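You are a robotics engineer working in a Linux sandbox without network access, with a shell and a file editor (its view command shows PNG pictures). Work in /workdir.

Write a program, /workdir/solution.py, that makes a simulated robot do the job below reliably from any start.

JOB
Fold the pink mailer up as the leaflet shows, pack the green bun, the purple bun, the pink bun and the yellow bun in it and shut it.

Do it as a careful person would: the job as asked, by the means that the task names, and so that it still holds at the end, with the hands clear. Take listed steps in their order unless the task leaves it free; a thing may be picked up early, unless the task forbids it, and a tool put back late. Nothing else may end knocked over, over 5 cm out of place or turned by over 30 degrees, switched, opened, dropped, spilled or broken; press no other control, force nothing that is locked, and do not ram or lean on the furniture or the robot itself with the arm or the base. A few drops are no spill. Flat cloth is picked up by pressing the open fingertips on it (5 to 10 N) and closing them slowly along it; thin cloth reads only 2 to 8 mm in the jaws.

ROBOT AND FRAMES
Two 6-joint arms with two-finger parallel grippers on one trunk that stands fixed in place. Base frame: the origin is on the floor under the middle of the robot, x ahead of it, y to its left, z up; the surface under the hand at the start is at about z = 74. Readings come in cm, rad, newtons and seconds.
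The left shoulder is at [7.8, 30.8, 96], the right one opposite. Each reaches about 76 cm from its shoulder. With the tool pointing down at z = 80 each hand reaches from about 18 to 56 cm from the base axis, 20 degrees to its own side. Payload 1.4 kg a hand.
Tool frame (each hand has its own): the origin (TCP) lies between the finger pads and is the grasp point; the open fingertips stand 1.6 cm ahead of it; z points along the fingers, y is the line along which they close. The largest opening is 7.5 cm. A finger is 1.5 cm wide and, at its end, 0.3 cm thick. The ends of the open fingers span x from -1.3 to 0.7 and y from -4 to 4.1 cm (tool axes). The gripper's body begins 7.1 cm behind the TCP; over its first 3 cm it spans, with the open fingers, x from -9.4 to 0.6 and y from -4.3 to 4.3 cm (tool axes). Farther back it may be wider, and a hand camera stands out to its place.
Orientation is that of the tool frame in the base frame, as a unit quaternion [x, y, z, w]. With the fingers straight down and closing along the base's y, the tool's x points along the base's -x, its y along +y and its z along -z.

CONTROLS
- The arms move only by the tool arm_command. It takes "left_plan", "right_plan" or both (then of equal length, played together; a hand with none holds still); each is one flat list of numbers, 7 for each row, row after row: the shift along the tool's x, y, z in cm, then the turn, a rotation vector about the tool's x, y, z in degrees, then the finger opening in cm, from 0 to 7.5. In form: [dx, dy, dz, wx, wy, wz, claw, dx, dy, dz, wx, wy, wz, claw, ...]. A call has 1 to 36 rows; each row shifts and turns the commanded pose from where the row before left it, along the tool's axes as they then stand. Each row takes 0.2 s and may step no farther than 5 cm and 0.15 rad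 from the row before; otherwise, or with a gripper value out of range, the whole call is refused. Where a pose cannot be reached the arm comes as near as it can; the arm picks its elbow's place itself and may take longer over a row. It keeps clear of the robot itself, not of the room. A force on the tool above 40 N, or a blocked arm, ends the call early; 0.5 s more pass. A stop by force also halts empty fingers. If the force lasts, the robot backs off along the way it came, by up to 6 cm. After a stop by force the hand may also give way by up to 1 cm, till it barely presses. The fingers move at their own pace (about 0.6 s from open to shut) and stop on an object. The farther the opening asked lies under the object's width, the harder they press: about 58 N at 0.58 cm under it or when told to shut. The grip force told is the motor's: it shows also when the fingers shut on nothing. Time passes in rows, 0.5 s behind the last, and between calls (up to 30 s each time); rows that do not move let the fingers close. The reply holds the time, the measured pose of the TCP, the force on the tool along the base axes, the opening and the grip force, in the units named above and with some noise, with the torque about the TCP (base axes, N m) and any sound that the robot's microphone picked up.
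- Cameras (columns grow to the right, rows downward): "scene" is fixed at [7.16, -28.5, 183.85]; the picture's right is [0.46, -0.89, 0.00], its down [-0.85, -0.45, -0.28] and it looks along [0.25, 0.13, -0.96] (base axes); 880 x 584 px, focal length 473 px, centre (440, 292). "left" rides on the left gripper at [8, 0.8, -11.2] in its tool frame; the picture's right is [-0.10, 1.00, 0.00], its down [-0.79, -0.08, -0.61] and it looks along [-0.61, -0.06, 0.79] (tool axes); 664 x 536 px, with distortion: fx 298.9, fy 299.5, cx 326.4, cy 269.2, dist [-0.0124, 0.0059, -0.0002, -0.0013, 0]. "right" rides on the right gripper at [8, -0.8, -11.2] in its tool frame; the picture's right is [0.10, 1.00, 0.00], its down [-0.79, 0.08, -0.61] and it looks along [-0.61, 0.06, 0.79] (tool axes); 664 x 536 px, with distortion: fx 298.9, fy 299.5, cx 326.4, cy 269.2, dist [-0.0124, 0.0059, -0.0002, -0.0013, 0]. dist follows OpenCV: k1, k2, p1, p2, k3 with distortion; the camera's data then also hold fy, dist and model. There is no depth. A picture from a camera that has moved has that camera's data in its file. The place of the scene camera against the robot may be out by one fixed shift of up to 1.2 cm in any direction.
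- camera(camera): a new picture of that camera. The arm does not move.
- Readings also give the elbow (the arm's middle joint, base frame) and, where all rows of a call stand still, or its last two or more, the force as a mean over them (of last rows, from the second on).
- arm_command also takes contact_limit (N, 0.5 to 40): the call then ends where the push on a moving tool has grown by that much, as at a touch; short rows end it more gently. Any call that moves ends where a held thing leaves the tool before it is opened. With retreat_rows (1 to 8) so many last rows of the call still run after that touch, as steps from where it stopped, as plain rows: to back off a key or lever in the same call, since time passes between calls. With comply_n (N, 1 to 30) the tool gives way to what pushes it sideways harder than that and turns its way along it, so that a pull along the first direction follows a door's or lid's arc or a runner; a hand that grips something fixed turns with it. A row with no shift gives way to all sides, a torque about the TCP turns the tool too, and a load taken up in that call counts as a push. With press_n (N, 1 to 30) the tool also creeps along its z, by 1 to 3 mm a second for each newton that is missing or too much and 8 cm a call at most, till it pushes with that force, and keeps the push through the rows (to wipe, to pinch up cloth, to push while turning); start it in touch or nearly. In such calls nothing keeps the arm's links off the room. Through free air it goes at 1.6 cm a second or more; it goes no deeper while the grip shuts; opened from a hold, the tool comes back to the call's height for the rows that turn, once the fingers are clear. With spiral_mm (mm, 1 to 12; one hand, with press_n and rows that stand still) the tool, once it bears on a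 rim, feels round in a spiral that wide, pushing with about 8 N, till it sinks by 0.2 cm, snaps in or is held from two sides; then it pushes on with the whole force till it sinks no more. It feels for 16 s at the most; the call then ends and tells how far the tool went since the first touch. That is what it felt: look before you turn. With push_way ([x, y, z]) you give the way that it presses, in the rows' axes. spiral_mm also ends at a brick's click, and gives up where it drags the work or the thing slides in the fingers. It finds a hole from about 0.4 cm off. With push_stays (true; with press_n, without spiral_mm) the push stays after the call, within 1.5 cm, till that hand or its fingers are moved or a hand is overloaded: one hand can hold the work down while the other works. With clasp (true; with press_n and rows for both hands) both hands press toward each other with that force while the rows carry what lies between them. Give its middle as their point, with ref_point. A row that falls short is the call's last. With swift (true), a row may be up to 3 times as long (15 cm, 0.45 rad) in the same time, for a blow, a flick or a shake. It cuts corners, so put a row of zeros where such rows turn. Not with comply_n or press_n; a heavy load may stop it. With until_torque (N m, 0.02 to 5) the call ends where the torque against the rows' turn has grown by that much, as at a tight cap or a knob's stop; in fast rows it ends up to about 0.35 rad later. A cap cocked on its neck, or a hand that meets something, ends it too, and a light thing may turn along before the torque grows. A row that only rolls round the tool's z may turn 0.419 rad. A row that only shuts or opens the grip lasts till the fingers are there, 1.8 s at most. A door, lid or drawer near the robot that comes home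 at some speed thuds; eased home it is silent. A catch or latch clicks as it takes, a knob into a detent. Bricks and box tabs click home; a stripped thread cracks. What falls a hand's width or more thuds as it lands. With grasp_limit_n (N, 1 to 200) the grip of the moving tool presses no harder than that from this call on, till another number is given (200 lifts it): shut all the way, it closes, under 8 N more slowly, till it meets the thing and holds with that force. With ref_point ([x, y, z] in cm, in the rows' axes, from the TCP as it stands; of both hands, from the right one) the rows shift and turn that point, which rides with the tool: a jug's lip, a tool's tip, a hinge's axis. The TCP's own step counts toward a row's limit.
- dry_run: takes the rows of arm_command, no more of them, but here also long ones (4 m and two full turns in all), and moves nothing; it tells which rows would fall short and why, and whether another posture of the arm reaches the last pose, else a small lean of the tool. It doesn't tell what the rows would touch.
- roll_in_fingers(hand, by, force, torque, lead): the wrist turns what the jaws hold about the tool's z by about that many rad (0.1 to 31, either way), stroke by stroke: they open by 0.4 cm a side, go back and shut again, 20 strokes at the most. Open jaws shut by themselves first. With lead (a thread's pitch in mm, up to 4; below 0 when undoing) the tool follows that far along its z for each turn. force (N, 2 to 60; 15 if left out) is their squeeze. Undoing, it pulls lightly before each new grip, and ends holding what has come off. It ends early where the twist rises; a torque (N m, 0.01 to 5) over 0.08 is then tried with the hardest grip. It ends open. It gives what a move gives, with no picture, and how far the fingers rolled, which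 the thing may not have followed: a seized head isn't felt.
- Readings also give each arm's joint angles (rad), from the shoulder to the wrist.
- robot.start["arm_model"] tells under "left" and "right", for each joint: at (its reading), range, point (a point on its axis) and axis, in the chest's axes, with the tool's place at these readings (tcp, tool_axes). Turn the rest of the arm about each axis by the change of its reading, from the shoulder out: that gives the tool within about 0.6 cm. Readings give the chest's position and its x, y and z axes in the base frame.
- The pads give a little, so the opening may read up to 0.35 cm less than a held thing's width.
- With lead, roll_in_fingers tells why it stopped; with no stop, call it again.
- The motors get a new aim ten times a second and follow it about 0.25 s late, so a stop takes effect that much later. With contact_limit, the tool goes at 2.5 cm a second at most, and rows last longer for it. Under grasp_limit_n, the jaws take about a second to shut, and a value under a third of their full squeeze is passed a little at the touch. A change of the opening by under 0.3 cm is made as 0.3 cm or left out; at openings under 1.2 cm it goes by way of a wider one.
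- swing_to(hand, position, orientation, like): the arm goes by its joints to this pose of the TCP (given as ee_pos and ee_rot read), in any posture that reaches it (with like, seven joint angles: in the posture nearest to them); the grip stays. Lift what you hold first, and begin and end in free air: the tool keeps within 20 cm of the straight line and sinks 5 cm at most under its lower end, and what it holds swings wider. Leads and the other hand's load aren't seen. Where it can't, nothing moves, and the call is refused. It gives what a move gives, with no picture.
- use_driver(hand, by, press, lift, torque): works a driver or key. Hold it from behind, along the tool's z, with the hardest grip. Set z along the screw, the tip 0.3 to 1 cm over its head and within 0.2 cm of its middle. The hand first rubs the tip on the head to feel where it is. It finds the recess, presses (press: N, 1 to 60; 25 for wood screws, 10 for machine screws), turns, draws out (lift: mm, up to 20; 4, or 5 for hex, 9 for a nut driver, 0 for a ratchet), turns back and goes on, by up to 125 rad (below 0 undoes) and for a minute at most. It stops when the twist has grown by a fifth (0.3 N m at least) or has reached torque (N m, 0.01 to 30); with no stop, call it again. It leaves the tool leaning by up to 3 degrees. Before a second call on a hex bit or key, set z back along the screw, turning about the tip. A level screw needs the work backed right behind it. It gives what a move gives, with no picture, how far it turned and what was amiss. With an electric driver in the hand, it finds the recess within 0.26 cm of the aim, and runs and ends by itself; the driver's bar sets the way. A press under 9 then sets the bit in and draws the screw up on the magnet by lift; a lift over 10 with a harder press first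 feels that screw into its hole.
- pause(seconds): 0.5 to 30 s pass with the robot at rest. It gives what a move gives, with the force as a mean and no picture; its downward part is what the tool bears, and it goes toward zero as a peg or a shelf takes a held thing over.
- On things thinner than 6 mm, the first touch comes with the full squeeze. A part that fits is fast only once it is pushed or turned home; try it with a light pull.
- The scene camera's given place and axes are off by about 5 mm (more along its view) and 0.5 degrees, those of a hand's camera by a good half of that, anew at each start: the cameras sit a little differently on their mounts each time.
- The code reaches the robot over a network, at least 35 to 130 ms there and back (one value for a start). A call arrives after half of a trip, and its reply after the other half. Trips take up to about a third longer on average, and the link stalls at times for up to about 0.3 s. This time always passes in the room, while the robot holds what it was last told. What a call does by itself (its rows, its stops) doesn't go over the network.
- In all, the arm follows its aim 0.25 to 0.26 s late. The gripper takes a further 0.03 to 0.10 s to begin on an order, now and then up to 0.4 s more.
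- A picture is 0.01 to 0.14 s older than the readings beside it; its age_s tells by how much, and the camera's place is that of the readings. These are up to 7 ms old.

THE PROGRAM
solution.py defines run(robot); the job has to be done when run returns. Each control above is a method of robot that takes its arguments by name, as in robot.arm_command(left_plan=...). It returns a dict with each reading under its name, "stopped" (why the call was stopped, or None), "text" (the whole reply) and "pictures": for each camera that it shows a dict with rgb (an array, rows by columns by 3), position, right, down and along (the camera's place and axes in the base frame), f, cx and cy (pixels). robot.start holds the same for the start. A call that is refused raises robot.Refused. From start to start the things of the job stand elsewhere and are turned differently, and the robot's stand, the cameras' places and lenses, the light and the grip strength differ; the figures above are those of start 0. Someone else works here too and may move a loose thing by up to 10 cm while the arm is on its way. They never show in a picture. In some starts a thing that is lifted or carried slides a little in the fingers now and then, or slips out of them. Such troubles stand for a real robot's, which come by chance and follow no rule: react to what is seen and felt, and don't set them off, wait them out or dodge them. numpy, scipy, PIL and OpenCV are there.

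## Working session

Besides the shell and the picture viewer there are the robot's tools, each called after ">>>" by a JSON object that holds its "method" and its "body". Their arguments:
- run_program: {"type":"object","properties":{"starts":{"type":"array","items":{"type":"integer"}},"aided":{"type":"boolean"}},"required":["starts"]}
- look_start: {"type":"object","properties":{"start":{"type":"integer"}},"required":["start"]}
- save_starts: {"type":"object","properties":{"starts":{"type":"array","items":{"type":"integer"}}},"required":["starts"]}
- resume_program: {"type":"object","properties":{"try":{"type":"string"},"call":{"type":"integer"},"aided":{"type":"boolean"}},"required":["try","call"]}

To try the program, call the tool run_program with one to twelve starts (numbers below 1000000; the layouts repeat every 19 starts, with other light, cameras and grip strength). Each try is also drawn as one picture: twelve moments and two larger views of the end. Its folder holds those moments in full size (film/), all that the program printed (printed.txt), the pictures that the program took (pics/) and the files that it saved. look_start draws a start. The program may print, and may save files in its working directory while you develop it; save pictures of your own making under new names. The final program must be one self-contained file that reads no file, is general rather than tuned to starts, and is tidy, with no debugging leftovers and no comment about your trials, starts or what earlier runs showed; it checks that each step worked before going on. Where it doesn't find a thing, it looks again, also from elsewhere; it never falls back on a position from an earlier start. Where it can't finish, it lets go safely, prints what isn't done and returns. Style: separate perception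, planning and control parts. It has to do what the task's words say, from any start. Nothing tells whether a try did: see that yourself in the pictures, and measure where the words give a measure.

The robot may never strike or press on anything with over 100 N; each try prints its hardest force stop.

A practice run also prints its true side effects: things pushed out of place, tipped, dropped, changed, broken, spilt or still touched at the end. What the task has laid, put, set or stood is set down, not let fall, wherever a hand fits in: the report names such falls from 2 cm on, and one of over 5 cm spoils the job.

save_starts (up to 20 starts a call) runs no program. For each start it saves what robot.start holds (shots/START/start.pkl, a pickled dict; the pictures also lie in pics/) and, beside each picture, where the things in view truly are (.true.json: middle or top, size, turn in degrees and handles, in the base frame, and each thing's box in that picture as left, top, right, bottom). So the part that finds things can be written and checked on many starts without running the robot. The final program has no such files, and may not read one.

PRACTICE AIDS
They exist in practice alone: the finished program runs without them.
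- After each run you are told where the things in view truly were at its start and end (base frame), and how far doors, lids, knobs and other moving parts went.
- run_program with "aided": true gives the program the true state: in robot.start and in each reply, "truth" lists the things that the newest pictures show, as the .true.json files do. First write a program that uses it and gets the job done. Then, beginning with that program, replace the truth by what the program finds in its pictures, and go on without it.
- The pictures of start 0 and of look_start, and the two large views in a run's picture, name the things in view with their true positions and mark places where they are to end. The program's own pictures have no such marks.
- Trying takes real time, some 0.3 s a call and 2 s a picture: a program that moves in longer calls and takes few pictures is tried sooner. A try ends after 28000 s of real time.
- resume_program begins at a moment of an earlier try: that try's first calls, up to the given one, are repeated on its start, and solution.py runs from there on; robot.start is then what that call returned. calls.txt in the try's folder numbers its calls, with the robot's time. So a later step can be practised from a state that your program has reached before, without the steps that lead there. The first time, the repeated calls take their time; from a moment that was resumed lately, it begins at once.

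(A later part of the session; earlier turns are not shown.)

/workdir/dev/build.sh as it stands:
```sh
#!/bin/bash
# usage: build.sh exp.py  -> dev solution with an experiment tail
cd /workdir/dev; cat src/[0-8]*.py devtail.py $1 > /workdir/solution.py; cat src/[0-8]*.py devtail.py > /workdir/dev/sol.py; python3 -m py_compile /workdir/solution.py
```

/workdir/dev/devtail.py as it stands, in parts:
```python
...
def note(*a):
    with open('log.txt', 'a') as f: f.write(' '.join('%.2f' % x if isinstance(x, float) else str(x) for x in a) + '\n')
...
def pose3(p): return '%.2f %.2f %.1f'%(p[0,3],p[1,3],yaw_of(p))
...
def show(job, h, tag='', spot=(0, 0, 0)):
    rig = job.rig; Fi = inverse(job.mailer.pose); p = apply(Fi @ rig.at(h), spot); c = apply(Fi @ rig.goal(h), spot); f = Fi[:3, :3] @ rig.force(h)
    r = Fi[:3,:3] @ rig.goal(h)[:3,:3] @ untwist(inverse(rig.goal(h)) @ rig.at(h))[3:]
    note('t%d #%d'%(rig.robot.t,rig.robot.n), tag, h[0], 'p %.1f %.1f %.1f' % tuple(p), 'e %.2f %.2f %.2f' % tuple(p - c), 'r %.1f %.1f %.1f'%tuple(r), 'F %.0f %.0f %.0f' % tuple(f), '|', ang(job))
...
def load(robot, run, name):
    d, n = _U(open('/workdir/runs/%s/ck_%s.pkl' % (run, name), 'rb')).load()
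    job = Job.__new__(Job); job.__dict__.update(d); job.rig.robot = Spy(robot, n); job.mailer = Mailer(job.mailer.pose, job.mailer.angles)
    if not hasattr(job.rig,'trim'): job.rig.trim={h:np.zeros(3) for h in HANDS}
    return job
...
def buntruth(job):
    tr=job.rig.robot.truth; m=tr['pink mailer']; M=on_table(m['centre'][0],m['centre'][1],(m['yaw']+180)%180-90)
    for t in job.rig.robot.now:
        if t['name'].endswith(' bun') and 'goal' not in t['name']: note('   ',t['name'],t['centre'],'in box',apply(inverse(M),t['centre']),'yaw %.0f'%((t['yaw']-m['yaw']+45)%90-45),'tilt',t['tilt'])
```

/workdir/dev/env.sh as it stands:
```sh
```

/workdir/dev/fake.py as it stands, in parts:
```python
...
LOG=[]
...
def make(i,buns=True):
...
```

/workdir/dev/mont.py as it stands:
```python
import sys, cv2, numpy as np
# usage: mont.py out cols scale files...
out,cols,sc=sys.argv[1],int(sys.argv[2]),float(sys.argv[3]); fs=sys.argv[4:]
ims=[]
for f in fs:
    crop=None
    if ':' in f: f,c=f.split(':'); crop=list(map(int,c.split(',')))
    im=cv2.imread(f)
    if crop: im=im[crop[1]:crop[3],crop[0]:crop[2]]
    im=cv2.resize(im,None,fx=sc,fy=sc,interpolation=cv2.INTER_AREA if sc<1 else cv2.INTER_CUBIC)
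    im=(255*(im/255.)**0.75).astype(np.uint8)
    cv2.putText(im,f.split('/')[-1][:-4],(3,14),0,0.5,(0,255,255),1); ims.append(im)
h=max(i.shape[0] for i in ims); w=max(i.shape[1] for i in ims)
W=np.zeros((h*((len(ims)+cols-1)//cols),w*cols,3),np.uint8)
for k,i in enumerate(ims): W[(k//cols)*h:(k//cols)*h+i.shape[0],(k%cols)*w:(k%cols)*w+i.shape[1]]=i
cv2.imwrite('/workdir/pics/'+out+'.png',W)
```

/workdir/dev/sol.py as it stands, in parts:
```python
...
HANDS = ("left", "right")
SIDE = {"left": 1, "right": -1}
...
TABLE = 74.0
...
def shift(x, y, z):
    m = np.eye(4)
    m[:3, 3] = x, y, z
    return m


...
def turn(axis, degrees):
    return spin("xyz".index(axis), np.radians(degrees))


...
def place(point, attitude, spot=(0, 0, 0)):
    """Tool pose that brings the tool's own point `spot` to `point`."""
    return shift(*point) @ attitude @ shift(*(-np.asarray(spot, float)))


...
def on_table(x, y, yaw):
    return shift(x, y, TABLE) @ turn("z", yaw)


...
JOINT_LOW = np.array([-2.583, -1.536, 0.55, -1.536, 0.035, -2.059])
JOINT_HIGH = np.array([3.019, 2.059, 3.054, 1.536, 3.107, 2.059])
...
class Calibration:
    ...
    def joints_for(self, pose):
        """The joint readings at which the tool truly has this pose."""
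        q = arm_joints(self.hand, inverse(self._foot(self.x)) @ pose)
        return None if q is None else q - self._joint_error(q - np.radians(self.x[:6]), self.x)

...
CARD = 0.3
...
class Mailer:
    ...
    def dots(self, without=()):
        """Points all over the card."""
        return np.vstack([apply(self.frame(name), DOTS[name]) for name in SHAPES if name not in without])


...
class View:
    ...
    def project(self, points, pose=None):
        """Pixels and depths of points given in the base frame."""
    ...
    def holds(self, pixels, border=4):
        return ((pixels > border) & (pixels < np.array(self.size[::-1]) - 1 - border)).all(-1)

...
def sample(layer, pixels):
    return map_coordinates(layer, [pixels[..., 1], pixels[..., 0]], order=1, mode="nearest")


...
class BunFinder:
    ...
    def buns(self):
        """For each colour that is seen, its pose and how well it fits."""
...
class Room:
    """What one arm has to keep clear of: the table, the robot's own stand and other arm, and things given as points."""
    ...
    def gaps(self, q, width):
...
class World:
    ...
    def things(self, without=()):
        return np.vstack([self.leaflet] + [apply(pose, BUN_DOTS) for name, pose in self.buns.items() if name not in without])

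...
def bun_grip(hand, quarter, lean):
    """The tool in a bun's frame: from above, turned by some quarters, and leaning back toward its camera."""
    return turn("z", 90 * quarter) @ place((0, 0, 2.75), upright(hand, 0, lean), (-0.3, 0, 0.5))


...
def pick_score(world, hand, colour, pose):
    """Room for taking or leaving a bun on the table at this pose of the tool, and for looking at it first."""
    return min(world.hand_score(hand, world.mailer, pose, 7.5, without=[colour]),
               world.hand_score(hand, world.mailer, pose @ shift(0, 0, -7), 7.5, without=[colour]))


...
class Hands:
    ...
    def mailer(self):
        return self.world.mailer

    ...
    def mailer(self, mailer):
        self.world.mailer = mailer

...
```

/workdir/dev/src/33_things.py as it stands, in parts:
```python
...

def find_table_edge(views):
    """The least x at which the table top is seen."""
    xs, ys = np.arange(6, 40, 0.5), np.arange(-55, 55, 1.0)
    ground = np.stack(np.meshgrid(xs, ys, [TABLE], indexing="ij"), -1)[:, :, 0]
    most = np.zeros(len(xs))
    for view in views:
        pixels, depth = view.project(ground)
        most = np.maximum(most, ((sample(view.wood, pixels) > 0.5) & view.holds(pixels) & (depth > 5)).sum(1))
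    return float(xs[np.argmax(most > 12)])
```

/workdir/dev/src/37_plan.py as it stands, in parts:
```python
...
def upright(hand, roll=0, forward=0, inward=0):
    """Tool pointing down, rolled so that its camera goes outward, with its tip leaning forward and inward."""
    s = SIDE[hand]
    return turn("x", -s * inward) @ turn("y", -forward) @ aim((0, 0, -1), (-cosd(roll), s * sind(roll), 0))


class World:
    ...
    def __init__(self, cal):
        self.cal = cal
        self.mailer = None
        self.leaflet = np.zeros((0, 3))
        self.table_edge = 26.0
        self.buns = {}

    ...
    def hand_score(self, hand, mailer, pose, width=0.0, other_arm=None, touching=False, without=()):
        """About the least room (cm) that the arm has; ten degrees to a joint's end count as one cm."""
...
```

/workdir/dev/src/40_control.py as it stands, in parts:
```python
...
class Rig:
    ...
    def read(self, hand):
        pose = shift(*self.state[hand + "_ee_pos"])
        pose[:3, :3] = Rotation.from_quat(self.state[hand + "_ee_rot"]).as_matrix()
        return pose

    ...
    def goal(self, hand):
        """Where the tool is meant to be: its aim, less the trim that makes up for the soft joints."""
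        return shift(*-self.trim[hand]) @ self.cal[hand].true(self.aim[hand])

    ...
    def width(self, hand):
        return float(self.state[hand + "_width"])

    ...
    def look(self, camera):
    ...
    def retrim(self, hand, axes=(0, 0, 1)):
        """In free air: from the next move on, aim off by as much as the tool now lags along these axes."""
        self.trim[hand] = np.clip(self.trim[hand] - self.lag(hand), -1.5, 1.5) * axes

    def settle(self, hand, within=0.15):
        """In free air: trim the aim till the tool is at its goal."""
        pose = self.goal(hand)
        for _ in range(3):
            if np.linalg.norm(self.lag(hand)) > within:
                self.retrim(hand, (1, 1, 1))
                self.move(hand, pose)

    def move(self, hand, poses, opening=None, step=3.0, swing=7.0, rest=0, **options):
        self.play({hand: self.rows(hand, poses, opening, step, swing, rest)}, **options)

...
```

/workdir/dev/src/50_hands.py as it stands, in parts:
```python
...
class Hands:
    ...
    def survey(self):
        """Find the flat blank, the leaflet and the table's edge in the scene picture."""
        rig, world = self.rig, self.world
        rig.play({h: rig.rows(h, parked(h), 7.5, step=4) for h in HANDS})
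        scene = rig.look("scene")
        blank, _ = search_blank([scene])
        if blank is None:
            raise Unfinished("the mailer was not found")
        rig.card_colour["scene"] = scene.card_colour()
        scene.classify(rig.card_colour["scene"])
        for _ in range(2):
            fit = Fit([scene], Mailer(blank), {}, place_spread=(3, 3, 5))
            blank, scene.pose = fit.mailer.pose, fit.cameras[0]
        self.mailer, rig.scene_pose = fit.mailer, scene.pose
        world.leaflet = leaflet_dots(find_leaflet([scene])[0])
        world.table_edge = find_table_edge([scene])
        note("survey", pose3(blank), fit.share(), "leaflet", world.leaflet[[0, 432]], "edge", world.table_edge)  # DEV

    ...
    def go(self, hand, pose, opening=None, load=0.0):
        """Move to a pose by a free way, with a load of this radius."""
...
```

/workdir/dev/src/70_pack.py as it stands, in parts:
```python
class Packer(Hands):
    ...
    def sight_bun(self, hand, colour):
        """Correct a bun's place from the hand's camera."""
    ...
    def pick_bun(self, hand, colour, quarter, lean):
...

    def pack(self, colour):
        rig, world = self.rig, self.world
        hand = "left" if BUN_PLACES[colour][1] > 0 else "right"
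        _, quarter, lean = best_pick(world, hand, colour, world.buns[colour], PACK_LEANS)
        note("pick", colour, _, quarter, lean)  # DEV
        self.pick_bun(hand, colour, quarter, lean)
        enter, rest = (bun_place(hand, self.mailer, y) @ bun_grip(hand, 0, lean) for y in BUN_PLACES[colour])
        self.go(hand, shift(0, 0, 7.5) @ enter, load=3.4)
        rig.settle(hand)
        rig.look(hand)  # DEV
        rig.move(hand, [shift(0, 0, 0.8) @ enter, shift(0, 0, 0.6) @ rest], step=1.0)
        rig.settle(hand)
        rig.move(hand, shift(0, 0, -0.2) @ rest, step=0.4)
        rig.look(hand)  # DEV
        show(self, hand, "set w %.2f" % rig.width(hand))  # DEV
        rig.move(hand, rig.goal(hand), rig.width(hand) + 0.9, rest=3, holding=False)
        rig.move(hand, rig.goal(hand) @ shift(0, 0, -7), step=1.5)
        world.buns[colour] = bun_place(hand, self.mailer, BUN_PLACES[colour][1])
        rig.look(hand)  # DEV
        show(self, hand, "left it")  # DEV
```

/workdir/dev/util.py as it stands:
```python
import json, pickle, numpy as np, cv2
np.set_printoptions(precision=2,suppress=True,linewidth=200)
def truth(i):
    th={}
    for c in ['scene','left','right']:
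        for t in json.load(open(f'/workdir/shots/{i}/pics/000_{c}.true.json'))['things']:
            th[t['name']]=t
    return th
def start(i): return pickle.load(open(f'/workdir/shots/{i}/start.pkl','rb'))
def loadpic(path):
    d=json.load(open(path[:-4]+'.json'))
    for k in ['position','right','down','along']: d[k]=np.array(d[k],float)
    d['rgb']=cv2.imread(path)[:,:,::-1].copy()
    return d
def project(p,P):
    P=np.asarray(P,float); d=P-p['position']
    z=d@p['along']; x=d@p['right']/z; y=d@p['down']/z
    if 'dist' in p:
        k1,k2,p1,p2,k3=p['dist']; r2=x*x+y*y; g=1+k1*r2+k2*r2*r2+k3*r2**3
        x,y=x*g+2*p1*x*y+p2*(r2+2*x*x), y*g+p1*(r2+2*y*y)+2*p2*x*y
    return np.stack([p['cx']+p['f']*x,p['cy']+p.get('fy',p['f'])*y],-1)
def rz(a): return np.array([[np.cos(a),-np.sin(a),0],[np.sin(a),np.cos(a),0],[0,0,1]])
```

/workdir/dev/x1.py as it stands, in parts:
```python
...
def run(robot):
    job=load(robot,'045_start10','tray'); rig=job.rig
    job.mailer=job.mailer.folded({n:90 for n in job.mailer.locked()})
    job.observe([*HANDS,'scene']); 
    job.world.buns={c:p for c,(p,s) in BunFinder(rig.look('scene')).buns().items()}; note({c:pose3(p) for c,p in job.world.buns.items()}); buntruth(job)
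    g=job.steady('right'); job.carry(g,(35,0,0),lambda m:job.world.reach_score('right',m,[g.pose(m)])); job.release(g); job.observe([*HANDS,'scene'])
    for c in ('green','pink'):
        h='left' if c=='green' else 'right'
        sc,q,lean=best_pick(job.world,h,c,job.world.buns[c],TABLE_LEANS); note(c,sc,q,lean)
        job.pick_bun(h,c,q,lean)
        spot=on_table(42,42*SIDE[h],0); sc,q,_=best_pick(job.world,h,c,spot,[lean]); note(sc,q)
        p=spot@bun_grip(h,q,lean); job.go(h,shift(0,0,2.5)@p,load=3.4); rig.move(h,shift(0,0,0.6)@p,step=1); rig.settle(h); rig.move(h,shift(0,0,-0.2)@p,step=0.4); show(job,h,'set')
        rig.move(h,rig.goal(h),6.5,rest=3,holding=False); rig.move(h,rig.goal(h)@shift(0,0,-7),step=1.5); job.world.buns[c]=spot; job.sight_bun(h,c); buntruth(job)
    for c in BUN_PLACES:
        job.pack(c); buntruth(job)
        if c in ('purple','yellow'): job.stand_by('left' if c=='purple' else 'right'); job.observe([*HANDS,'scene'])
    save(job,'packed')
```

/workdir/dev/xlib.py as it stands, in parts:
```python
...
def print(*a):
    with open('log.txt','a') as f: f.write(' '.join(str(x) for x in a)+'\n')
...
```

```bash
cd /workdir/dev; . env.sh; cat > /tmp/k2.py <<'E'
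from fake import *
for i,c in ((6,'purple'),(10,'green'),(11,'green'),(15,'pink'),(17,'pink'),(0,'yellow')):
    job=make(i); w=job.world; res=[]
    for h in HANDS:
      for q in (0,1,-1,2):
        for lean in (-35,-25,-15,-7,0,10,20,30,40,48,55,62,68):
            p=w.buns[c]@bun_grip(h,q,lean); j=w.cal[h].joints_for(p)
            if j is None: continue
            g=Room(w.cal[h],np.vstack([w.mailer.dots(),w.things([c])])).gaps(j,7.5); mj=np.degrees(np.minimum(j-JOINT_LOW,JOINT_HIGH-j))
            res.append((min(min(g.values()),mj.min()/10),pick_score(w,h,c,p),h,q,lean,'J%d %.0f'%(mj.argmin()+1,mj.min()),{k:round(v,1) for k,v in g.items() if v<1.5}))
    res.sort(key=lambda r:-r[0]); print(i,c,pose3(w.buns[c]))
    for r in res[:4]: print('   %.1f %.1f'%r[:2],*r[2:])
E
python3 /tmp/k2.py | sed 's/np.float64//g'
```

```text
6 purple 24.80 33.10 43.0
   1.4 1.5 left 0 -15 J3 43 {'table': (1.4)}
   1.4 1.5 left -1 -15 J3 38 {'table': (1.4)}
   1.3 1.5 left 0 -25 J4 42 {'table': (1.3)}
   1.3 1.5 left -1 -25 J3 45 {'table': (1.3)}
10 green 75.70 27.80 62.0
   -0.5 0.0 left -1 62 J3 11 {'table': (-0.5)}
   -2.2 -1.7 left -1 68 J3 20 {'table': (-2.2)}
11 green 19.30 20.10 -177.0
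   0.7 0.7 left 2 -15 J3 36 {'table': (1.4), 'stand': (0.7), 'hand': (1.2)}
   0.6 0.6 left 2 -7 J3 29 {'stand': (0.6), 'hand': (1.4)}
   0.5 1.0 left 2 -25 J3 44 {'table': (1.3), 'stand': (1.0), 'hand': (0.5)}
   0.2 1.1 left 2 -35 J4 38 {'table': (1.3), 'stand': (1.1), 'hand': (0.2)}
15 pink 18.90 -44.80 -56.0
   1.3 1.4 right 0 -25 J4 38 {'table': (1.3), 'stand': (1.4)}
   1.3 1.2 right 0 -35 J4 28 {'table': (1.3)}
   0.7 0.7 right 0 -15 J3 47 {'table': (1.4), 'stand': (0.7)}
   0.6 0.6 right 0 -7 J3 39 {'stand': (0.6)}
17 pink 23.90 -22.90 172.0
   1.4 1.4 right 2 -15 J3 44 {'table': (1.4), 'stand': (1.4)}
   1.3 1.5 right 2 -25 J4 41 {'table': (1.3)}
   1.3 1.5 right 2 -35 J4 32 {'table': (1.3)}
   0.6 0.6 right 2 -7 J3 37 {'stand': (0.6)}
0 yellow 24.60 -43.60 -108.0
   1.4 1.4 right 1 -15 J4 45 {'table': (1.4), 'stand': (1.4)}
   1.3 1.5 right 1 -25 J4 34 {'table': (1.3)}
   1.3 1.3 right 2 -25 J3 29 {'table': (1.3), 'stand': (1.3)}
   1.3 0.8 right 1 -35 J4 23 {'table': (1.3)}
```

>>> {"method": "resume_program", "body": {"try": "045_start10", "call": 267, "aided": true}}

```text
start 10: the program ran to its end; ended at 487 s after 15 calls; force stops 0; side effects: none; picture: runs/049_start10/film.png
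truly, at the start (base frame, cm): pink mailer middle [41.0, 1.7, 74.1], turned -106.0 degrees; green bun middle [75.7, 27.8, 76.0], turned 62.0 degrees; pink mailer inside top [41.4, 1.6, 74.3], turned -106.0 degrees; purple bun middle [49.6, 37.4, 76.0], turned -148.0 degrees; pink bun middle [64.3, -37.5, 76.0], turned -14.0 degrees; yellow bun middle [57.8, -24.8, 76.0], turned -115.0 degrees; pink mailer right front ear middle [29.1, -10.2, 74.1], turned to -0.0 degrees (shut 90.0, open 0.0); pink mailer right outer wall middle [36.6, -13.7, 74.1], turned to -0.0 degrees (shut 90.0, open 0.0); pink mailer right wall top middle [35.6, -17.0, 74.1], turned to -0.0 degrees (shut 90.0, open 0.0); pink mailer right inner wall middle [34.7, -20.3, 74.1], turned to -0.0 degrees (shut 90.0, open 0.0); pink mailer front wall middle [33.1, 4.0, 74.1], turned to 0.0 degrees (shut 90.0, open 0.0); pink mailer left front ear middle [37.3, 18.1, 74.1], turned to -0.0 degrees (shut 90.0, open 0.0); pink mailer right back ear middle [44.8, -14.7, 74.1], turned to 0.0 degrees (shut 90.0, open 0.0); pink mailer left outer wall middle [45.5, 17.1, 74.1], turned to -0.0 degrees (shut 90.0, open 0.0); pink mailer back wall middle [49.0, -0.6, 74.1], turned to -0.0 degrees (shut 90.0, open 0.0); pink mailer left wall top middle [46.4, 20.4, 74.1], turned to -0.0 degrees (shut 90.0, open 0.0)
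truly, at the end (base frame, cm): pink mailer middle [36.1, -0.3, 74.1], turned -93.0 degrees; green bun middle [75.7, 27.8, 76.0], turned 62.0 degrees; pink mailer inside top [36.5, -0.3, 74.3], turned -93.0 degrees; purple bun middle [49.6, 37.4, 76.0], turned -148.0 degrees; pink bun middle [64.3, -37.5, 76.0], turned -14.0 degrees; yellow bun middle [57.8, -24.8, 76.0], turned -115.0 degrees; pink mailer left lid wing middle [42.1, 13.4, 85.4], turned to 0.3 degrees (shut 90.0, open 0.0); pink mailer left wall top middle [36.8, 12.2, 80.4], turned to 91.8 degrees (shut 90.0, open 0.0); pink mailer right lid wing middle [40.7, -14.5, 85.4], turned to 1.3 degrees (shut 90.0, open 0.0); pink mailer left outer wall middle [36.8, 12.5, 77.3], turned to 89.6 degrees (shut 90.0, open 0.0); pink mailer left inner wall middle [36.7, 11.8, 77.4], turned to 87.5 degrees (shut 90.0, open 0.0); pink mailer tuck flap middle [41.5, -0.6, 93.2], turned to -0.1 degrees (shut 90.0, open 0.0); pink mailer right wall top middle [35.5, -12.8, 80.4], turned to 90.7 degrees (shut 90.0, open 0.0); pink mailer right outer wall middle [35.5, -13.1, 77.3], turned to 89.6 degrees (shut 90.0, open 0.0); pink mailer right inner wall middle [35.6, -12.4, 77.4], turned to 88.6 degrees (shut 90.0, open 0.0); pink mailer lid middle [41.4, -0.6, 85.4], turned to 0.3 degrees (shut 90.0, open 0.0)
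truly, parts that move: pink mailer right front ear turns from 90 (shut) to 0 (open) degrees: -0 at the start, -0 to 89.4 on the way, 89.4 at the end; pink mailer right outer wall turns from 90 (shut) to 0 (open) degrees: -0 at the start, -0 to 89.6 on the way, 89.6 at the end; pink mailer right wall top turns from 90 (shut) to 0 (open) degrees: -0 at the start, -0 to 90.7 on the way, 90.7 at the end; pink mailer right inner wall turns from 90 (shut) to 0 (open) degrees: -0 at the start, -0 to 88.6 on the way, 88.6 at the end; pink mailer front wall turns from 90 (shut) to 0 (open) degrees: 0 at the start, 0 to 89.2 on the way, 89.2 at the end; pink mailer left front ear turns from 90 (shut) to 0 (open) degrees: -0 at the start, -0 to 89.4 on the way, 89.4 at the end; pink mailer right back ear turns from 90 (shut) to 0 (open) degrees: 0 at the start, 0 to 0 on the way, 0 at the end; pink mailer left outer wall turns from 90 (shut) to 0 (open) degrees: -0 at the start, -0 to 89.6 on the way, 89.6 at the end
```

```bash
cd /workdir; cat > dev/lg.sh <<'E'
#!/bin/bash
d=${1:+$(ls -d /workdir/runs/$1* | tail -1)}; d=${d:-$(ls -d /workdir/runs/* | tail -1)}; echo $d
grep -v '^cal' $d/log.txt | sed -E 's/ (rbe|rfe|riw|row|rwt|lbe|lfe|liw|low|lwt|lo|lt|li|ro|rt|ri)=(8[6-9]|9[0-3])[0-9.]*//g' | cut -c1-${W:-240}
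E
chmod +x dev/lg.sh; dev/lg.sh
```

```text
/workdir/runs/049_start10
t473 #270 see lrs 38.11 0.06 -0.1 moved [ 0.03 -0.04 -0.08] share 0.60/662 f=91 b=89 | (39.7 -0.1 0) rlw=1.3
{'pink': '62.77 -37.00 -13.0', 'green': '74.10 27.93 -28.0', 'purple': '48.22 37.56 32.0', 'yellow': '56.32 -24.48 -26.5'}
    green bun [75.7, 27.8, 76.0] in box [36.  27.9  2. ] yaw -28 tilt 0
    purple bun [49.6, 37.4, 76.0] in box [ 9.9 37.5  2. ] yaw 32 tilt 0
    pink bun [64.3, -37.5, 76.0] in box [ 24.6 -37.4   2. ] yaw -14 tilt 0
    yellow bun [57.8, -24.8, 76.0] in box [ 18.1 -24.7   2. ] yaw -25 tilt 0
t477 #273 see r 38.28 0.12 0.2 moved [0.18 0.06 0.28] share 0.49/74 f=88 b=91 | (39.7 -0.1 0) bw=89.3 fw=89.2 rlw=1.3
t480 #275 pinch 0.20 r p -5.8 -9.7 4.9 e -0.45 -0.43 -0.10 r -0.3 0.6 0.0 F -0 -0 2 | (39.3 -0.2 0) bw=89.3 fw=89.2 rlw=1.3
stand [35  0  0] [35.  0. -3.] 1.50
t481 #276 led w 0.20 r p -5.5 -9.9 5.0 e -0.19 -0.59 -0.18 r -0.3 0.3 0.6 F 1 0 2 | (36.2 -0.3 -3) bw=89.3 fw=89.2 rlw=1.3
t482 #277 led w 0.20 r p -5.5 -9.9 4.9 e -0.24 -0.58 -0.11 r -0.4 0.4 0.6 F 1 -1 2 | (36.2 -0.3 -3 tilt1) bw=89.3 fw=89.2 rlw=1.3
best pose right 0 1.50
t486 #282 see lrs 34.56 -0.09 -3.0 moved [-0.43 -0.11 -0.04] share 0.59/645 f=92 b=90 | (36.1 -0.3 -3) rlw=1.3
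green -9.00 0 0
no way left -90.00 False {'table': np.float64(17.574803473637942), 'stand': np.float64(11.39079998139772), 'hand': 3.0, 'arm': 24.708276199653838, 'other arm': 23.292763035580066}
Traceback (most recent call last):
  File "solution.py", line 1968, in run
    try: f(robot)
         ~^^^^^^^
  File "solution.py", line 2012, in run
    job.pick_bun(h,c,q,lean)
    ~~~~~~~~~~~~^^^^^^^^^^^^
  File "solution.py", line 1878, in pick_bun
    self.go(hand, buns[colour] @ grip @ shift(0, 0, -7), 7.5)
    ~~~~~~~^^^^^^^^^^^^^^^^^^^^^^^^^^^^^^^^^^^^^^^^^^^^^^^^^^
  File "solution.py", line 1547, in go
    raise Setback("no free way for the %s hand" % hand)
solmod.Setback: no free way for the left hand
```

```bash
cd /workdir/dev; . env.sh; cat > src/38_planbuns.py <<'E'
BUN_PLACES = {"green": (7.6, 8.15), "purple": (2.0, 2.72), "pink": (-3.5, -2.72), "yellow": (-8.6, -8.15)}
BUN_ROW, PACK_LEANS, TABLE_LEANS = -0.4, (0, 10, 20, 30), (0, 10, 20, -10, 30, -20, 40, -30, 48, 54, 58)


def bun_grip(hand, heading, lean):
    """The tool in a bun's frame: from above, and leaning back toward its camera. A flat reach holds with the very tips."""
    return turn("z", heading) @ place((0, 0, 2.75), upright(hand, 0, lean), (-0.3, 0, 0.5 + max(lean - 40, 0) / 25))


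def bun_place(hand, mailer, y):
    """A bun in the mailer, turned so that a hand at heading 0 has its camera toward its own end."""
    return mailer.pose @ shift(BUN_ROW, y, CARD) @ turn("z", -90 * SIDE[hand])


def pick_score(world, hand, colour, pose):
    """Room for taking or leaving a bun on the table at this pose of the tool, and for looking at it first."""
    return min(world.hand_score(hand, world.mailer, pose @ shift(0, 0, -back), 7.5, without=[colour]) for back in (0, 7))


def best_pick(world, hand, colour, leans):
    """The best way to take a bun: (score, heading, lean). Fingers that come a little askew square it up."""
    best = (-9.0, 0, 0)
    for skew, lean, heading in itertools.product((0, 12, -12, 24, -24), leans, (0, 90, -90, 180)):
        cost = 0.004 * abs(lean) + 0.0002 * abs(heading) + 0.015 * abs(skew)
        if 1.0 - cost > best[0]:
            score = pick_score(world, hand, colour, world.buns[colour] @ bun_grip(hand, heading + skew, lean))
            best = max(best, (min(score, 1.0) - cost, heading + skew, lean))
    return best


def in_the_way(bun):
    """Is a bun where the mailer and the hands will be while it is folded?"""
    return abs(bun[1, 3]) < 41 and bun[0, 3] < 62


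def best_siding(world, hand, colour, lean, near):
    """A free place for a bun at the hand's side of the table, close to where it is now."""
    others = [pose[:2, 3] for name, pose in world.buns.items() if name != colour] + [(0, 0)]
    card, best = cKDTree(world.mailer.dots()[:, :2]), (-9.0, None)
    for x, y, yaw in itertools.product((32, 38, 44, 50), (45, 49), (0, 45, 90, -45, 135, 180)):
        spot = on_table(x, SIDE[hand] * y, SIDE[hand] * yaw)
        free = min(np.linalg.norm(others - spot[:2, 3], axis=1).min() - 9, card.query(spot[:2, 3])[0] - 5,
                   x - world.table_edge - 4, world.table_sides[hand] - y - 4, 1.0)
        cost = 0.005 * np.linalg.norm(spot[:2, 3] - near[:2, 3]) + 0.001 * abs(yaw) + 0.03 * (49 - y)
        if free - cost > best[0]:
            score = min(free, pick_score(world, hand, colour, spot @ bun_grip(hand, 0, lean))) - cost
            best = max(best, (score, spot), key=lambda found: found[0])
    note("siding", colour, "%.2f" % best[0], pose3(best[1]))  # DEV
    return best[1]


E
python3 - <<'E'
p='src/70_pack.py'; s=open(p).read()
s=s.replace("quarter","heading").replace("best_pick(world, hand, colour, world.buns[colour], PACK_LEANS)","best_pick(world, hand, colour, PACK_LEANS)")
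s=s.replace('''    def pack(self, colour):''','''    def set_bun_down(self, hand, colour, spot, lean, spare):
        """Lower the held bun onto its spot, open the fingers by so much and draw back."""
        rig, pose = self.rig, spot @ bun_grip(hand, 0, lean)
        rig.move(hand, shift(0, 0, 0.6) @ pose, step=1.0)
        rig.settle(hand)
        rig.move(hand, shift(0, 0, -0.2) @ pose, step=0.4)
        rig.look(hand)  # DEV
        show(self, hand, "set w %.2f" % rig.width(hand))  # DEV
        rig.move(hand, rig.goal(hand), rig.width(hand) + spare, rest=3, holding=False)
        rig.move(hand, pose @ shift(0, 0, -7), step=1.5, holding=False)
        self.world.buns[colour] = spot

    def set_aside(self, hand, colour):
        world = self.world
        score, heading, lean = best_pick(world, hand, colour, TABLE_LEANS)
        note("pick", colour, score, heading, lean)  # DEV
        spot = best_siding(world, hand, colour, lean, world.buns[colour])
        self.pick_bun(hand, colour, heading, lean)
        self.go(hand, shift(0, 0, 2.5) @ spot @ bun_grip(hand, 0, lean), load=3.4)
        self.set_bun_down(hand, colour, spot, lean, 2.5)
        self.sight_bun(hand, colour)

    def pack(self, colour):''')
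a=s.index("        enter, rest =")
s=s[:a]+'''        enter, spot = (bun_place(hand, self.mailer, y) for y in BUN_PLACES[colour])
        self.go(hand, shift(0, 0, 7.5) @ enter @ bun_grip(hand, 0, lean), load=3.4)
        rig.settle(hand)
        rig.look(hand)  # DEV
        rig.move(hand, shift(0, 0, 0.8) @ enter @ bun_grip(hand, 0, lean), step=1.0)
        self.set_bun_down(hand, colour, spot, lean, 0.9)
        rig.look(hand)  # DEV
        show(self, hand, "left it")  # DEV


'''
open(p,'w').write(s)
p='src/33_things.py'; s=open(p).read()
a=s.index('def find_table_edge')
s=s[:a]+'''def find_table(views):
    """The least x at which the table top is seen, and how far it is seen to reach on each hand's side."""
    xs, ys = np.arange(6, 60, 0.5), np.arange(-64, 64, 0.5)
    ground = np.stack(np.meshgrid(xs, ys, [TABLE], indexing="ij"), -1)[:, :, 0]
    seen = np.zeros(ground.shape[:2], bool)
    for view in views:
        pixels, depth = view.project(ground)
        seen |= (sample(view.wood, pixels) > 0.5) & view.holds(pixels) & (depth > 5)
    wide = ys[seen.sum(0) > 20]
    return float(xs[np.argmax(seen.sum(1) > 25)]), {"left": wide.max(initial=50), "right": -wide.min(initial=-50)}


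'''
open(p,'w').write(s)
p='src/50_hands.py'; s=open(p).read()
s=s.replace("world.table_edge = find_table_edge([scene])","world.table_edge, world.table_sides = find_table([scene])")
open(p,'w').write(s)
p='src/37_plan.py'; s=open(p).read()
s=s.replace("        self.table_edge = 26.0\n","        self.table_edge, self.table_sides = 26.0, dict.fromkeys(HANDS, 54.0)\n")
open(p,'w').write(s)
p='devtail.py'; s=open(p).read()
s=s.replace("    if not hasattr(job.rig,'trim')","    if not hasattr(job.world,'table_sides'): job.world.table_sides={h:58 for h in HANDS}\n    if not hasattr(job.rig,'trim')")
open(p,'w').write(s)
p='x1.py'; s=open(p).read()
a=s.index("        sc,q,lean=best_pick"); b=s.index("    for c in BUN_PLACES:")
s=s[:a]+"        job.set_aside(h,c); buntruth(job)\n"+s[b:]
open(p,'w').write(s)
E
./build.sh x1.py; cat > /tmp/k2.py <<'E'
from fake import *
for i in range(19):
    job=make(i); w=job.world; s=''; t=time.time()
    for c in BUN_PLACES:
        h='left' if BUN_PLACES[c][1]>0 else 'right'
        b=best_pick(w,h,c,TABLE_LEANS)
        s+=' %s(%.0f %.0f) %.1f h%d l%d'%(c[:2],*w.buns[c][:2,3],*b)
        if in_the_way(w.buns[c]) or b[2] not in PACK_LEANS:
            LOG.clear(); w.buns[c]=best_siding(w,h,c,b[2],w.buns[c]); s+=' -> '+LOG[-1].split(' ',2)[2].replace('.00','')
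        s+=' |'
    print(i,s,'%.1f'%(time.time()-t))
E
python3 /tmp/k2.py
```

```text
0  gr(46 16) 1.0 h0 l0 -> 0.84 44 49 0.0 | pu(47 32) 1.0 h90 l0 -> 0.89 32 49 0.0 | pi(49 -38) 1.0 h0 l0 -> 0.94 44 -49 0.0 | ye(25 -44) 0.9 h90 l-20 -> 0.95 32 -49 0.0 | 0.1
1  gr(60 18) 0.9 h0 l20 -> 0.84 50 49 0.0 | pu(34 32) 1.0 h90 l0 -> 0.91 32 49 0.0 | pi(68 -42) 0.8 h90 l40 -> 0.90 50 -49 0.0 | ye(28 -41) 1.0 h90 l0 | 0.0
2  gr(58 16) 0.9 h-90 l20 -> 0.83 50 49 0.0 | pu(42 17) 1.0 h0 l0 -> 0.84 38 49 0.0 | pi(40 -38) 1.0 h-90 l0 -> 0.94 38 -49 0.0 | ye(45 -58) 1.0 h90 l0 | 0.0
3  gr(53 20) 0.9 h-90 l10 -> 0.85 50 49 0.0 | pu(36 23) 1.0 h0 l0 -> 0.87 38 49 0.0 | pi(50 -45) 1.0 h90 l0 | ye(31 -48) 1.0 h90 l0 | 0.0
4  gr(32 38) 1.0 h0 l0 -> 0.95 32 49 0.0 | pu(45 27) 1.0 h0 l0 -> 0.89 44 49 0.0 | pi(28 -24) 1.0 h0 l0 -> 0.87 38 -49 0.0 | ye(25 -43) 1.0 h90 l0 | 0.0
5  gr(47 13) 1.0 h0 l0 -> 0.82 44 49 0.0 | pu(62 20) 0.9 h90 l30 | pi(34 -45) 1.0 h0 l0 | ye(45 -49) 1.0 h-90 l0 | 0.0
6  gr(52 30) 1.0 h-90 l0 -> 0.89 44 49 0.0 | pu(25 33) 0.9 h-90 l-10 -> 0.91 32 49 0.0 | pi(47 -27) 1.0 h0 l0 -> 0.89 44 -49 0.0 | ye(27 -26) 1.0 h0 l0 -> 0.88 32 -49 0.0 | 0.1
7  gr(56 30) 1.0 h0 l0 -> 0.89 44 49 0.0 | pu(60 17) 0.9 h0 l20 -> 0.79 32 49 0.0 | pi(66 -34) 0.8 h-90 l40 -> 0.86 44 -49 0.0 | ye(53 -44) 1.0 h90 l0 | 0.0
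8  gr(55 15) 1.0 h0 l10 -> 0.83 50 49 0.0 | pu(34 20) 1.0 h0 l0 -> 0.86 32 49 0.0 | pi(42 -54) 1.0 h0 l0 | ye(66 -39) 0.8 h-90 l40 -> 0.74 50 -45 0.0 | 0.0
9  gr(32 31) 1.0 h0 l0 -> 0.91 32 49 0.0 | pu(58 24) 1.0 h0 l-10 -> 0.81 44 49 -45.0 | pi(48 -28) 1.0 h0 l0 -> 0.85 50 -49 45.0 | ye(39 -46) 1.0 h0 l0 | 0.1
10  gr(76 28) 0.6 h-78 l58 -> 0.83 50 49 0.0 | pu(50 37) 1.0 h90 l0 -> 0.92 38 49 0.0 | pi(64 -38) 0.9 h0 l30 | ye(58 -25) 0.9 h90 l20 -> 0.87 50 -49 0.0 | 0.1
11  gr(19 20) 0.9 h180 l-20 -> 0.84 32 49 0.0 | pu(35 18) 1.0 h0 l0 -> 0.84 44 49 0.0 | pi(57 -37) 1.0 h0 l10 -> 0.93 50 -49 0.0 | ye(33 -43) 1.0 h0 l0 | 0.1
12  gr(29 19) 1.0 h0 l0 -> 0.85 32 49 0.0 | pu(32 27) 1.0 h0 l0 -> 0.87 44 49 0.0 | pi(50 -30) 1.0 h0 l0 -> 0.90 44 -49 0.0 | ye(33 -42) 1.0 h-90 l0 | 0.0
13  gr(35 26) 1.0 h90 l0 -> 0.89 32 49 0.0 | pu(44 35) 1.0 h0 l0 -> 0.93 44 49 0.0 | pi(62 -26) 0.9 h0 l20 -> 0.87 50 -49 0.0 | ye(50 -32) 1.0 h0 l0 -> 0.90 38 -49 0.0 | 0.0
14  gr(55 18) 1.0 h0 l10 -> 0.84 50 49 0.0 | pu(67 16) 0.8 h0 l48 -> 0.78 38 49 0.0 | pi(56 -38) 1.0 h-90 l0 -> 0.92 44 -49 0.0 | ye(45 -38) 1.0 h90 l0 -> 0.91 32 -49 0.0 | 0.1
15  gr(27 33) 1.0 h90 l0 -> 0.92 32 49 0.0 | pu(50 18) 1.0 h-90 l0 -> 0.84 44 49 0.0 | pi(19 -45) 0.9 h0 l-30 -> 0.89 32 -49 45.0 | ye(52 -30) 1.0 h90 l0 -> 0.90 44 -49 0.0 | 0.1
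16  gr(36 40) 1.0 h0 l0 -> 0.95 38 49 0.0 | pu(53 38) 1.0 h180 l0 -> 0.90 50 49 -45.0 | pi(51 -31) 1.0 h0 l0 -> 0.90 44 -49 0.0 | ye(29 -26) 1.0 h0 l0 -> 0.88 32 -49 0.0 | 0.0
17  gr(26 40) 1.0 h180 l0 -> 0.95 32 49 0.0 | pu(40 39) 1.0 h-90 l0 -> 0.94 44 49 0.0 | pi(24 -23) 0.9 h180 l-20 -> 0.86 32 -49 0.0 | ye(40 -30) 1.0 h0 l0 -> 0.91 44 -49 0.0 | 0.1
18  gr(41 48) 1.0 h0 l0 | pu(51 37) 1.0 h0 l0 -> 0.53 32 45 0.0 | pi(55 -26) 1.0 h0 l0 -> 0.84 32 -49 0.0 | ye(44 -42) 1.0 h0 l0 | 0.0
```

>>> {"method": "resume_program", "body": {"try": "045_start10", "call": 267, "aided": true}}

```text
start 10: the program ran to its end; ended at 490 s after 17 calls; force stops 0; side effects: none; picture: runs/050_start10/film.png
truly, at the start (base frame, cm): pink mailer middle [41.0, 1.7, 74.1], turned -106.0 degrees; green bun middle [75.7, 27.8, 76.0], turned 62.0 degrees; pink mailer inside top [41.4, 1.6, 74.3], turned -106.0 degrees; purple bun middle [49.6, 37.4, 76.0], turned -148.0 degrees; pink bun middle [64.3, -37.5, 76.0], turned -14.0 degrees; yellow bun middle [57.8, -24.8, 76.0], turned -115.0 degrees; pink mailer right front ear middle [29.1, -10.2, 74.1], turned to -0.0 degrees (shut 90.0, open 0.0); pink mailer right outer wall middle [36.6, -13.7, 74.1], turned to -0.0 degrees (shut 90.0, open 0.0); pink mailer right wall top middle [35.6, -17.0, 74.1], turned to -0.0 degrees (shut 90.0, open 0.0); pink mailer right inner wall middle [34.7, -20.3, 74.1], turned to -0.0 degrees (shut 90.0, open 0.0); pink mailer front wall middle [33.1, 4.0, 74.1], turned to 0.0 degrees (shut 90.0, open 0.0); pink mailer left front ear middle [37.3, 18.1, 74.1], turned to -0.0 degrees (shut 90.0, open 0.0); pink mailer right back ear middle [44.8, -14.7, 74.1], turned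 to 0.0 degrees (shut 90.0, open 0.0); pink mailer left outer wall middle [45.5, 17.1, 74.1], turned to -0.0 degrees (shut 90.0, open 0.0); pink mailer back wall middle [49.0, -0.6, 74.1], turned to -0.0 degrees (shut 90.0, open 0.0); pink mailer left wall top middle [46.4, 20.4, 74.1], turned to -0.0 degrees (shut 90.0, open 0.0)
truly, at the end (base frame, cm): pink mailer middle [36.1, -0.3, 74.1], turned -93.0 degrees; green bun middle [75.7, 27.8, 76.0], turned 62.0 degrees; pink mailer inside top [36.5, -0.3, 74.3], turned -93.0 degrees; purple bun middle [49.6, 37.4, 76.0], turned -148.0 degrees; pink bun middle [64.3, -37.5, 76.0], turned -14.0 degrees; yellow bun middle [57.8, -24.8, 76.0], turned -115.0 degrees; pink mailer right lid wing middle [40.6, -14.5, 85.4], turned to 1.3 degrees (shut 90.0, open 0.0); pink mailer right wall top middle [35.5, -12.8, 80.4], turned to 90.7 degrees (shut 90.0, open 0.0); pink mailer right outer wall middle [35.5, -13.1, 77.3], turned to 89.6 degrees (shut 90.0, open 0.0); pink mailer right inner wall middle [35.5, -12.4, 77.4], turned to 88.6 degrees (shut 90.0, open 0.0); pink mailer tuck flap middle [41.4, -0.5, 93.2], turned to -0.1 degrees (shut 90.0, open 0.0); pink mailer left lid wing middle [42.0, 13.5, 85.4], turned to 0.3 degrees (shut 90.0, open 0.0); pink mailer lid middle [41.3, -0.5, 85.4], turned to 0.3 degrees (shut 90.0, open 0.0); pink mailer front wall middle [30.9, 0.0, 77.3], turned to 89.2 degrees (shut 90.0, open 0.0); pink mailer left outer wall middle [36.7, 12.6, 77.3], turned to 89.6 degrees (shut 90.0, open 0.0); pink mailer left wall top middle [36.7, 12.2, 80.4], turned to 91.8 degrees (shut 90.0, open 0.0)
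truly, parts that move: pink mailer right front ear turns from 90 (shut) to 0 (open) degrees: -0 at the start, -0 to 89.4 on the way, 89.4 at the end; pink mailer right outer wall turns from 90 (shut) to 0 (open) degrees: -0 at the start, -0 to 89.6 on the way, 89.6 at the end; pink mailer right wall top turns from 90 (shut) to 0 (open) degrees: -0 at the start, -0 to 90.7 on the way, 90.7 at the end; pink mailer right inner wall turns from 90 (shut) to 0 (open) degrees: -0 at the start, -0 to 88.6 on the way, 88.6 at the end; pink mailer front wall turns from 90 (shut) to 0 (open) degrees: 0 at the start, 0 to 89.2 on the way, 89.2 at the end; pink mailer left front ear turns from 90 (shut) to 0 (open) degrees: -0 at the start, -0 to 89.4 on the way, 89.4 at the end; pink mailer right back ear turns from 90 (shut) to 0 (open) degrees: 0 at the start, 0 to 0 on the way, 0 at the end; pink mailer left outer wall turns from 90 (shut) to 0 (open) degrees: -0 at the start, -0 to 89.6 on the way, 89.6 at the end
```

```bash
/workdir/dev/lg.sh | tail -n +14
```

```text
t486 #282 see lrs 34.50 -0.06 -3.0 moved [-0.5  -0.08  0.03] share 0.59/637 f=92 b=90 | (36.1 -0.3 -3) rlw=1.3
pick green 0.16 24 58
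siding green 0.84 50.00 49.00 0.0
sight green 87.74 25.75 -28.5 0.07 green [13.06  4.48 -0.5 ]
Traceback (most recent call last):
  File "solution.py", line 2010, in run
    try: f(robot)
         ~^^^^^^^
  File "solution.py", line 2054, in run
    job.set_aside(h,c); buntruth(job)
    ~~~~~~~~~~~~~^^^^^
  File "solution.py", line 1936, in set_aside
    self.pick_bun(hand, colour, heading, lean)
    ~~~~~~~~~~~~~^^^^^^^^^^^^^^^^^^^^^^^^^^^^^
  File "solution.py", line 1905, in pick_bun
    self.sight_bun(hand, colour)
    ~~~~~~~~~~~~~~^^^^^^^^^^^^^^
  File "solution.py", line 1899, in sight_bun
    raise Setback("the %s bun is not where it was" % colour)
solmod.Setback: the green bun is not where it was
```

```bash
cd /workdir/dev; . env.sh; python3 - <<'E'
p='src/38_planbuns.py'; s=open(p).read()
s=s.replace('''def bun_place(''','''def bun_look(hand, heading, lean):
    """The tool in a bun's frame while its camera looks down on the bun before that grip."""
    return turn("z", heading) @ shift(-0.36 * max(lean - 25, 0), 0, 0) @ bun_grip(hand, 0, min(lean, 25)) @ shift(0, 0, -7)


def bun_place(''')
open(p,'w').write(s)
p='src/70_pack.py'; s=open(p).read()
s=s.replace('''        self.go(hand, buns[colour] @ grip @ shift(0, 0, -7), 7.5)
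        self.sight_bun(hand, colour)
        pose = buns[colour] @ grip
        rig.move(hand, [pose @ shift(0, 0, -6), pose], step=1.5)
''','''        self.go(hand, buns[colour] @ bun_look(hand, heading, lean), 7.5)
        self.sight_bun(hand, colour)
        pose = buns[colour] @ grip
        rig.move(hand, shift(0, 0, 1) @ pose @ shift(0, 0, -5), step=2.5)
        rig.retrim(hand)
        rig.move(hand, pose, step=1.5)
''').replace('''lean, 2.5)
        self.sight_bun(hand, colour)
''','''lean, 2.5)
''')
open(p,'w').write(s)
E
./build.sh x1.py
```

```text
(no output)
```

>>> {"method": "resume_program", "body": {"try": "045_start10", "call": 267, "aided": true}}

```text
start 10: the program ran to its end; ended at 495 s after 20 calls; force stops 0; side effects: none; picture: runs/051_start10/film.png
truly, at the start (base frame, cm): pink mailer middle [41.0, 1.7, 74.1], turned -106.0 degrees; green bun middle [75.7, 27.8, 76.0], turned 62.0 degrees; pink mailer inside top [41.4, 1.6, 74.3], turned -106.0 degrees; purple bun middle [49.6, 37.4, 76.0], turned -148.0 degrees; pink bun middle [64.3, -37.5, 76.0], turned -14.0 degrees; yellow bun middle [57.8, -24.8, 76.0], turned -115.0 degrees; pink mailer right front ear middle [29.1, -10.2, 74.1], turned to -0.0 degrees (shut 90.0, open 0.0); pink mailer right outer wall middle [36.6, -13.7, 74.1], turned to -0.0 degrees (shut 90.0, open 0.0); pink mailer right wall top middle [35.6, -17.0, 74.1], turned to -0.0 degrees (shut 90.0, open 0.0); pink mailer right inner wall middle [34.7, -20.3, 74.1], turned to -0.0 degrees (shut 90.0, open 0.0); pink mailer front wall middle [33.1, 4.0, 74.1], turned to 0.0 degrees (shut 90.0, open 0.0); pink mailer left front ear middle [37.3, 18.1, 74.1], turned to -0.0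 degrees (shut 90.0, open 0.0); pink mailer right back ear middle [44.8, -14.7, 74.1], turned to 0.0 degrees (shut 90.0, open 0.0); pink mailer left outer wall middle [45.5, 17.1, 74.1], turned to -0.0 degrees (shut 90.0, open 0.0); pink mailer back wall middle [49.0, -0.6, 74.1], turned to -0.0 degrees (shut 90.0, open 0.0); pink mailer left wall top middle [46.4, 20.4, 74.1], turned to -0.0 degrees (shut 90.0, open 0.0)
truly, at the end (base frame, cm): pink mailer middle [36.6, -0.3, 74.1], turned -92.0 degrees; green bun middle [75.7, 27.8, 76.0], turned 62.0 degrees; pink mailer inside top [37.0, -0.3, 74.3], turned -92.0 degrees; purple bun middle [49.6, 37.4, 76.0], turned -148.0 degrees; pink bun middle [64.3, -37.5, 76.0], turned -14.0 degrees; yellow bun middle [57.8, -24.8, 76.0], turned -115.0 degrees; pink mailer right lid wing middle [41.2, -14.5, 85.4], turned to 1.3 degrees (shut 90.0, open 0.0); pink mailer right wall top middle [36.0, -12.8, 80.4], turned to 90.7 degrees (shut 90.0, open 0.0); pink mailer right outer wall middle [36.0, -13.1, 77.3], turned to 89.6 degrees (shut 90.0, open 0.0); pink mailer right inner wall middle [36.1, -12.4, 77.4], turned to 88.6 degrees (shut 90.0, open 0.0); pink mailer tuck flap middle [41.9, -0.5, 93.2], turned to -0.1 degrees (shut 90.0, open 0.0); pink mailer lid middle [41.8, -0.5, 85.4], turned to 0.3 degrees (shut 90.0, open 0.0); pink mailer front wall middle [31.4, 0.0, 77.3], turned to 89.3 degrees (shut 90.0, open 0.0); pink mailer back wall middle [41.8, -0.5, 77.3], turned to 89.4 degrees (shut 90.0, open 0.0); mailer leaflet middle [82.3, -9.3, 87.3], turned -99.0 degrees; pink mailer left lid wing middle [42.4, 13.5, 85.4], turned to 0.3 degrees (shut 90.0, open 0.0)
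truly, parts that move: pink mailer right front ear turns from 90 (shut) to 0 (open) degrees: -0 at the start, -0 to 89.4 on the way, 89.4 at the end; pink mailer right outer wall turns from 90 (shut) to 0 (open) degrees: -0 at the start, -0 to 89.6 on the way, 89.6 at the end; pink mailer right wall top turns from 90 (shut) to 0 (open) degrees: -0 at the start, -0 to 90.7 on the way, 90.7 at the end; pink mailer right inner wall turns from 90 (shut) to 0 (open) degrees: -0 at the start, -0 to 88.6 on the way, 88.6 at the end; pink mailer front wall turns from 90 (shut) to 0 (open) degrees: 0 at the start, 0 to 89.3 on the way, 89.3 at the end; pink mailer left front ear turns from 90 (shut) to 0 (open) degrees: -0 at the start, -0 to 89.4 on the way, 89.4 at the end; pink mailer right back ear turns from 90 (shut) to 0 (open) degrees: 0 at the start, 0 to 0 on the way, 0 at the end; pink mailer left outer wall turns from 90 (shut) to 0 (open) degrees: -0 at the start, -0 to 89.6 on the way, 89.6 at the end
```

```bash
W=170 /workdir/dev/lg.sh | tail -n +15
```

```text
pick green 0.16 24 58
siding green 0.84 50.00 49.00 0.0
sight green 74.88 28.13 -28.0 0.86 green [0.59 0.55 0.  ]
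  !! call 287 ['stopped in row 1 (left hand): the arm was blocked; the commanded pose is now the measured one']
Traceback (most recent call last):
  File "solution.py", line 2016, in run
    try: f(robot)
         ~^^^^^^^
  File "solution.py", line 2060, in run
    job.set_aside(h,c); buntruth(job)
    ~~~~~~~~~~~~~^^^^^
  File "solution.py", line 1943, in set_aside
    self.pick_bun(hand, colour, heading, lean)
    ~~~~~~~~~~~~~^^^^^^^^^^^^^^^^^^^^^^^^^^^^^
  File "solution.py", line 1915, in pick_bun
    rig.settle(hand, 0.2)
    ~~~~~~~~~~^^^^^^^^^^^
  File "solution.py", line 1453, in settle
    self.move(hand, pose)
    ~~~~~~~~~^^^^^^^^^^^^
  File "solution.py", line 1456, in move
    self.play({hand: self.rows(hand, poses, opening, step, swing, rest)}, **options)
    ~~~~~~~~~^^^^^^^^^^^^^^^^^^^^^^^^^^^^^^^^^^^^^^^^^^^^^^^^^^^^^^^^^^^^^^^^^^^^^^^
  File "solution.py", line 1439, in play
    raise Setback("the arm was stopped: %s" % self.state["stopped"])
solmod.Setback: the arm was stopped: stopped in row 1 (left hand): the arm was blocked; the commanded pose is now the measured one
```

```bash
cd /workdir; ls runs/051_start10/film runs/051_start10/pics; tail -5 runs/051_start10/calls.txt; cat runs/051_start10/printed.txt | tail -5; cd dev; . env.sh; F=../runs/051_start10; python3 mont.py m 2 1.0 $(ls $F/film/* | tail -1) $(ls $F/pics/*left.png | tail -1)
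```

```text
runs/051_start10/film:
00_474s.png
01_474s.png
02_474s.png
03_474s.png
04_474s.png
05_474s.png
06_475s.png
07_475s.png
08_487s.png
09_487s.png
10_495s.png
11_495s.png

runs/051_start10/pics:
327_scene.json
327_scene.png
328_left.json
328_left.png
329_right.json
329_right.png
330_scene.json
330_scene.png
331_scene.json
331_scene.png
333_right.json
333_right.png
340_left.json
340_left.png
341_right.json
341_right.png
342_scene.json
342_scene.png
344_left.json
344_left.png
283 490.1 s arm_command
284 490.2 s camera
285 491.9 s arm_command
286 493.4 s arm_command
287 494.6 s arm_command
```

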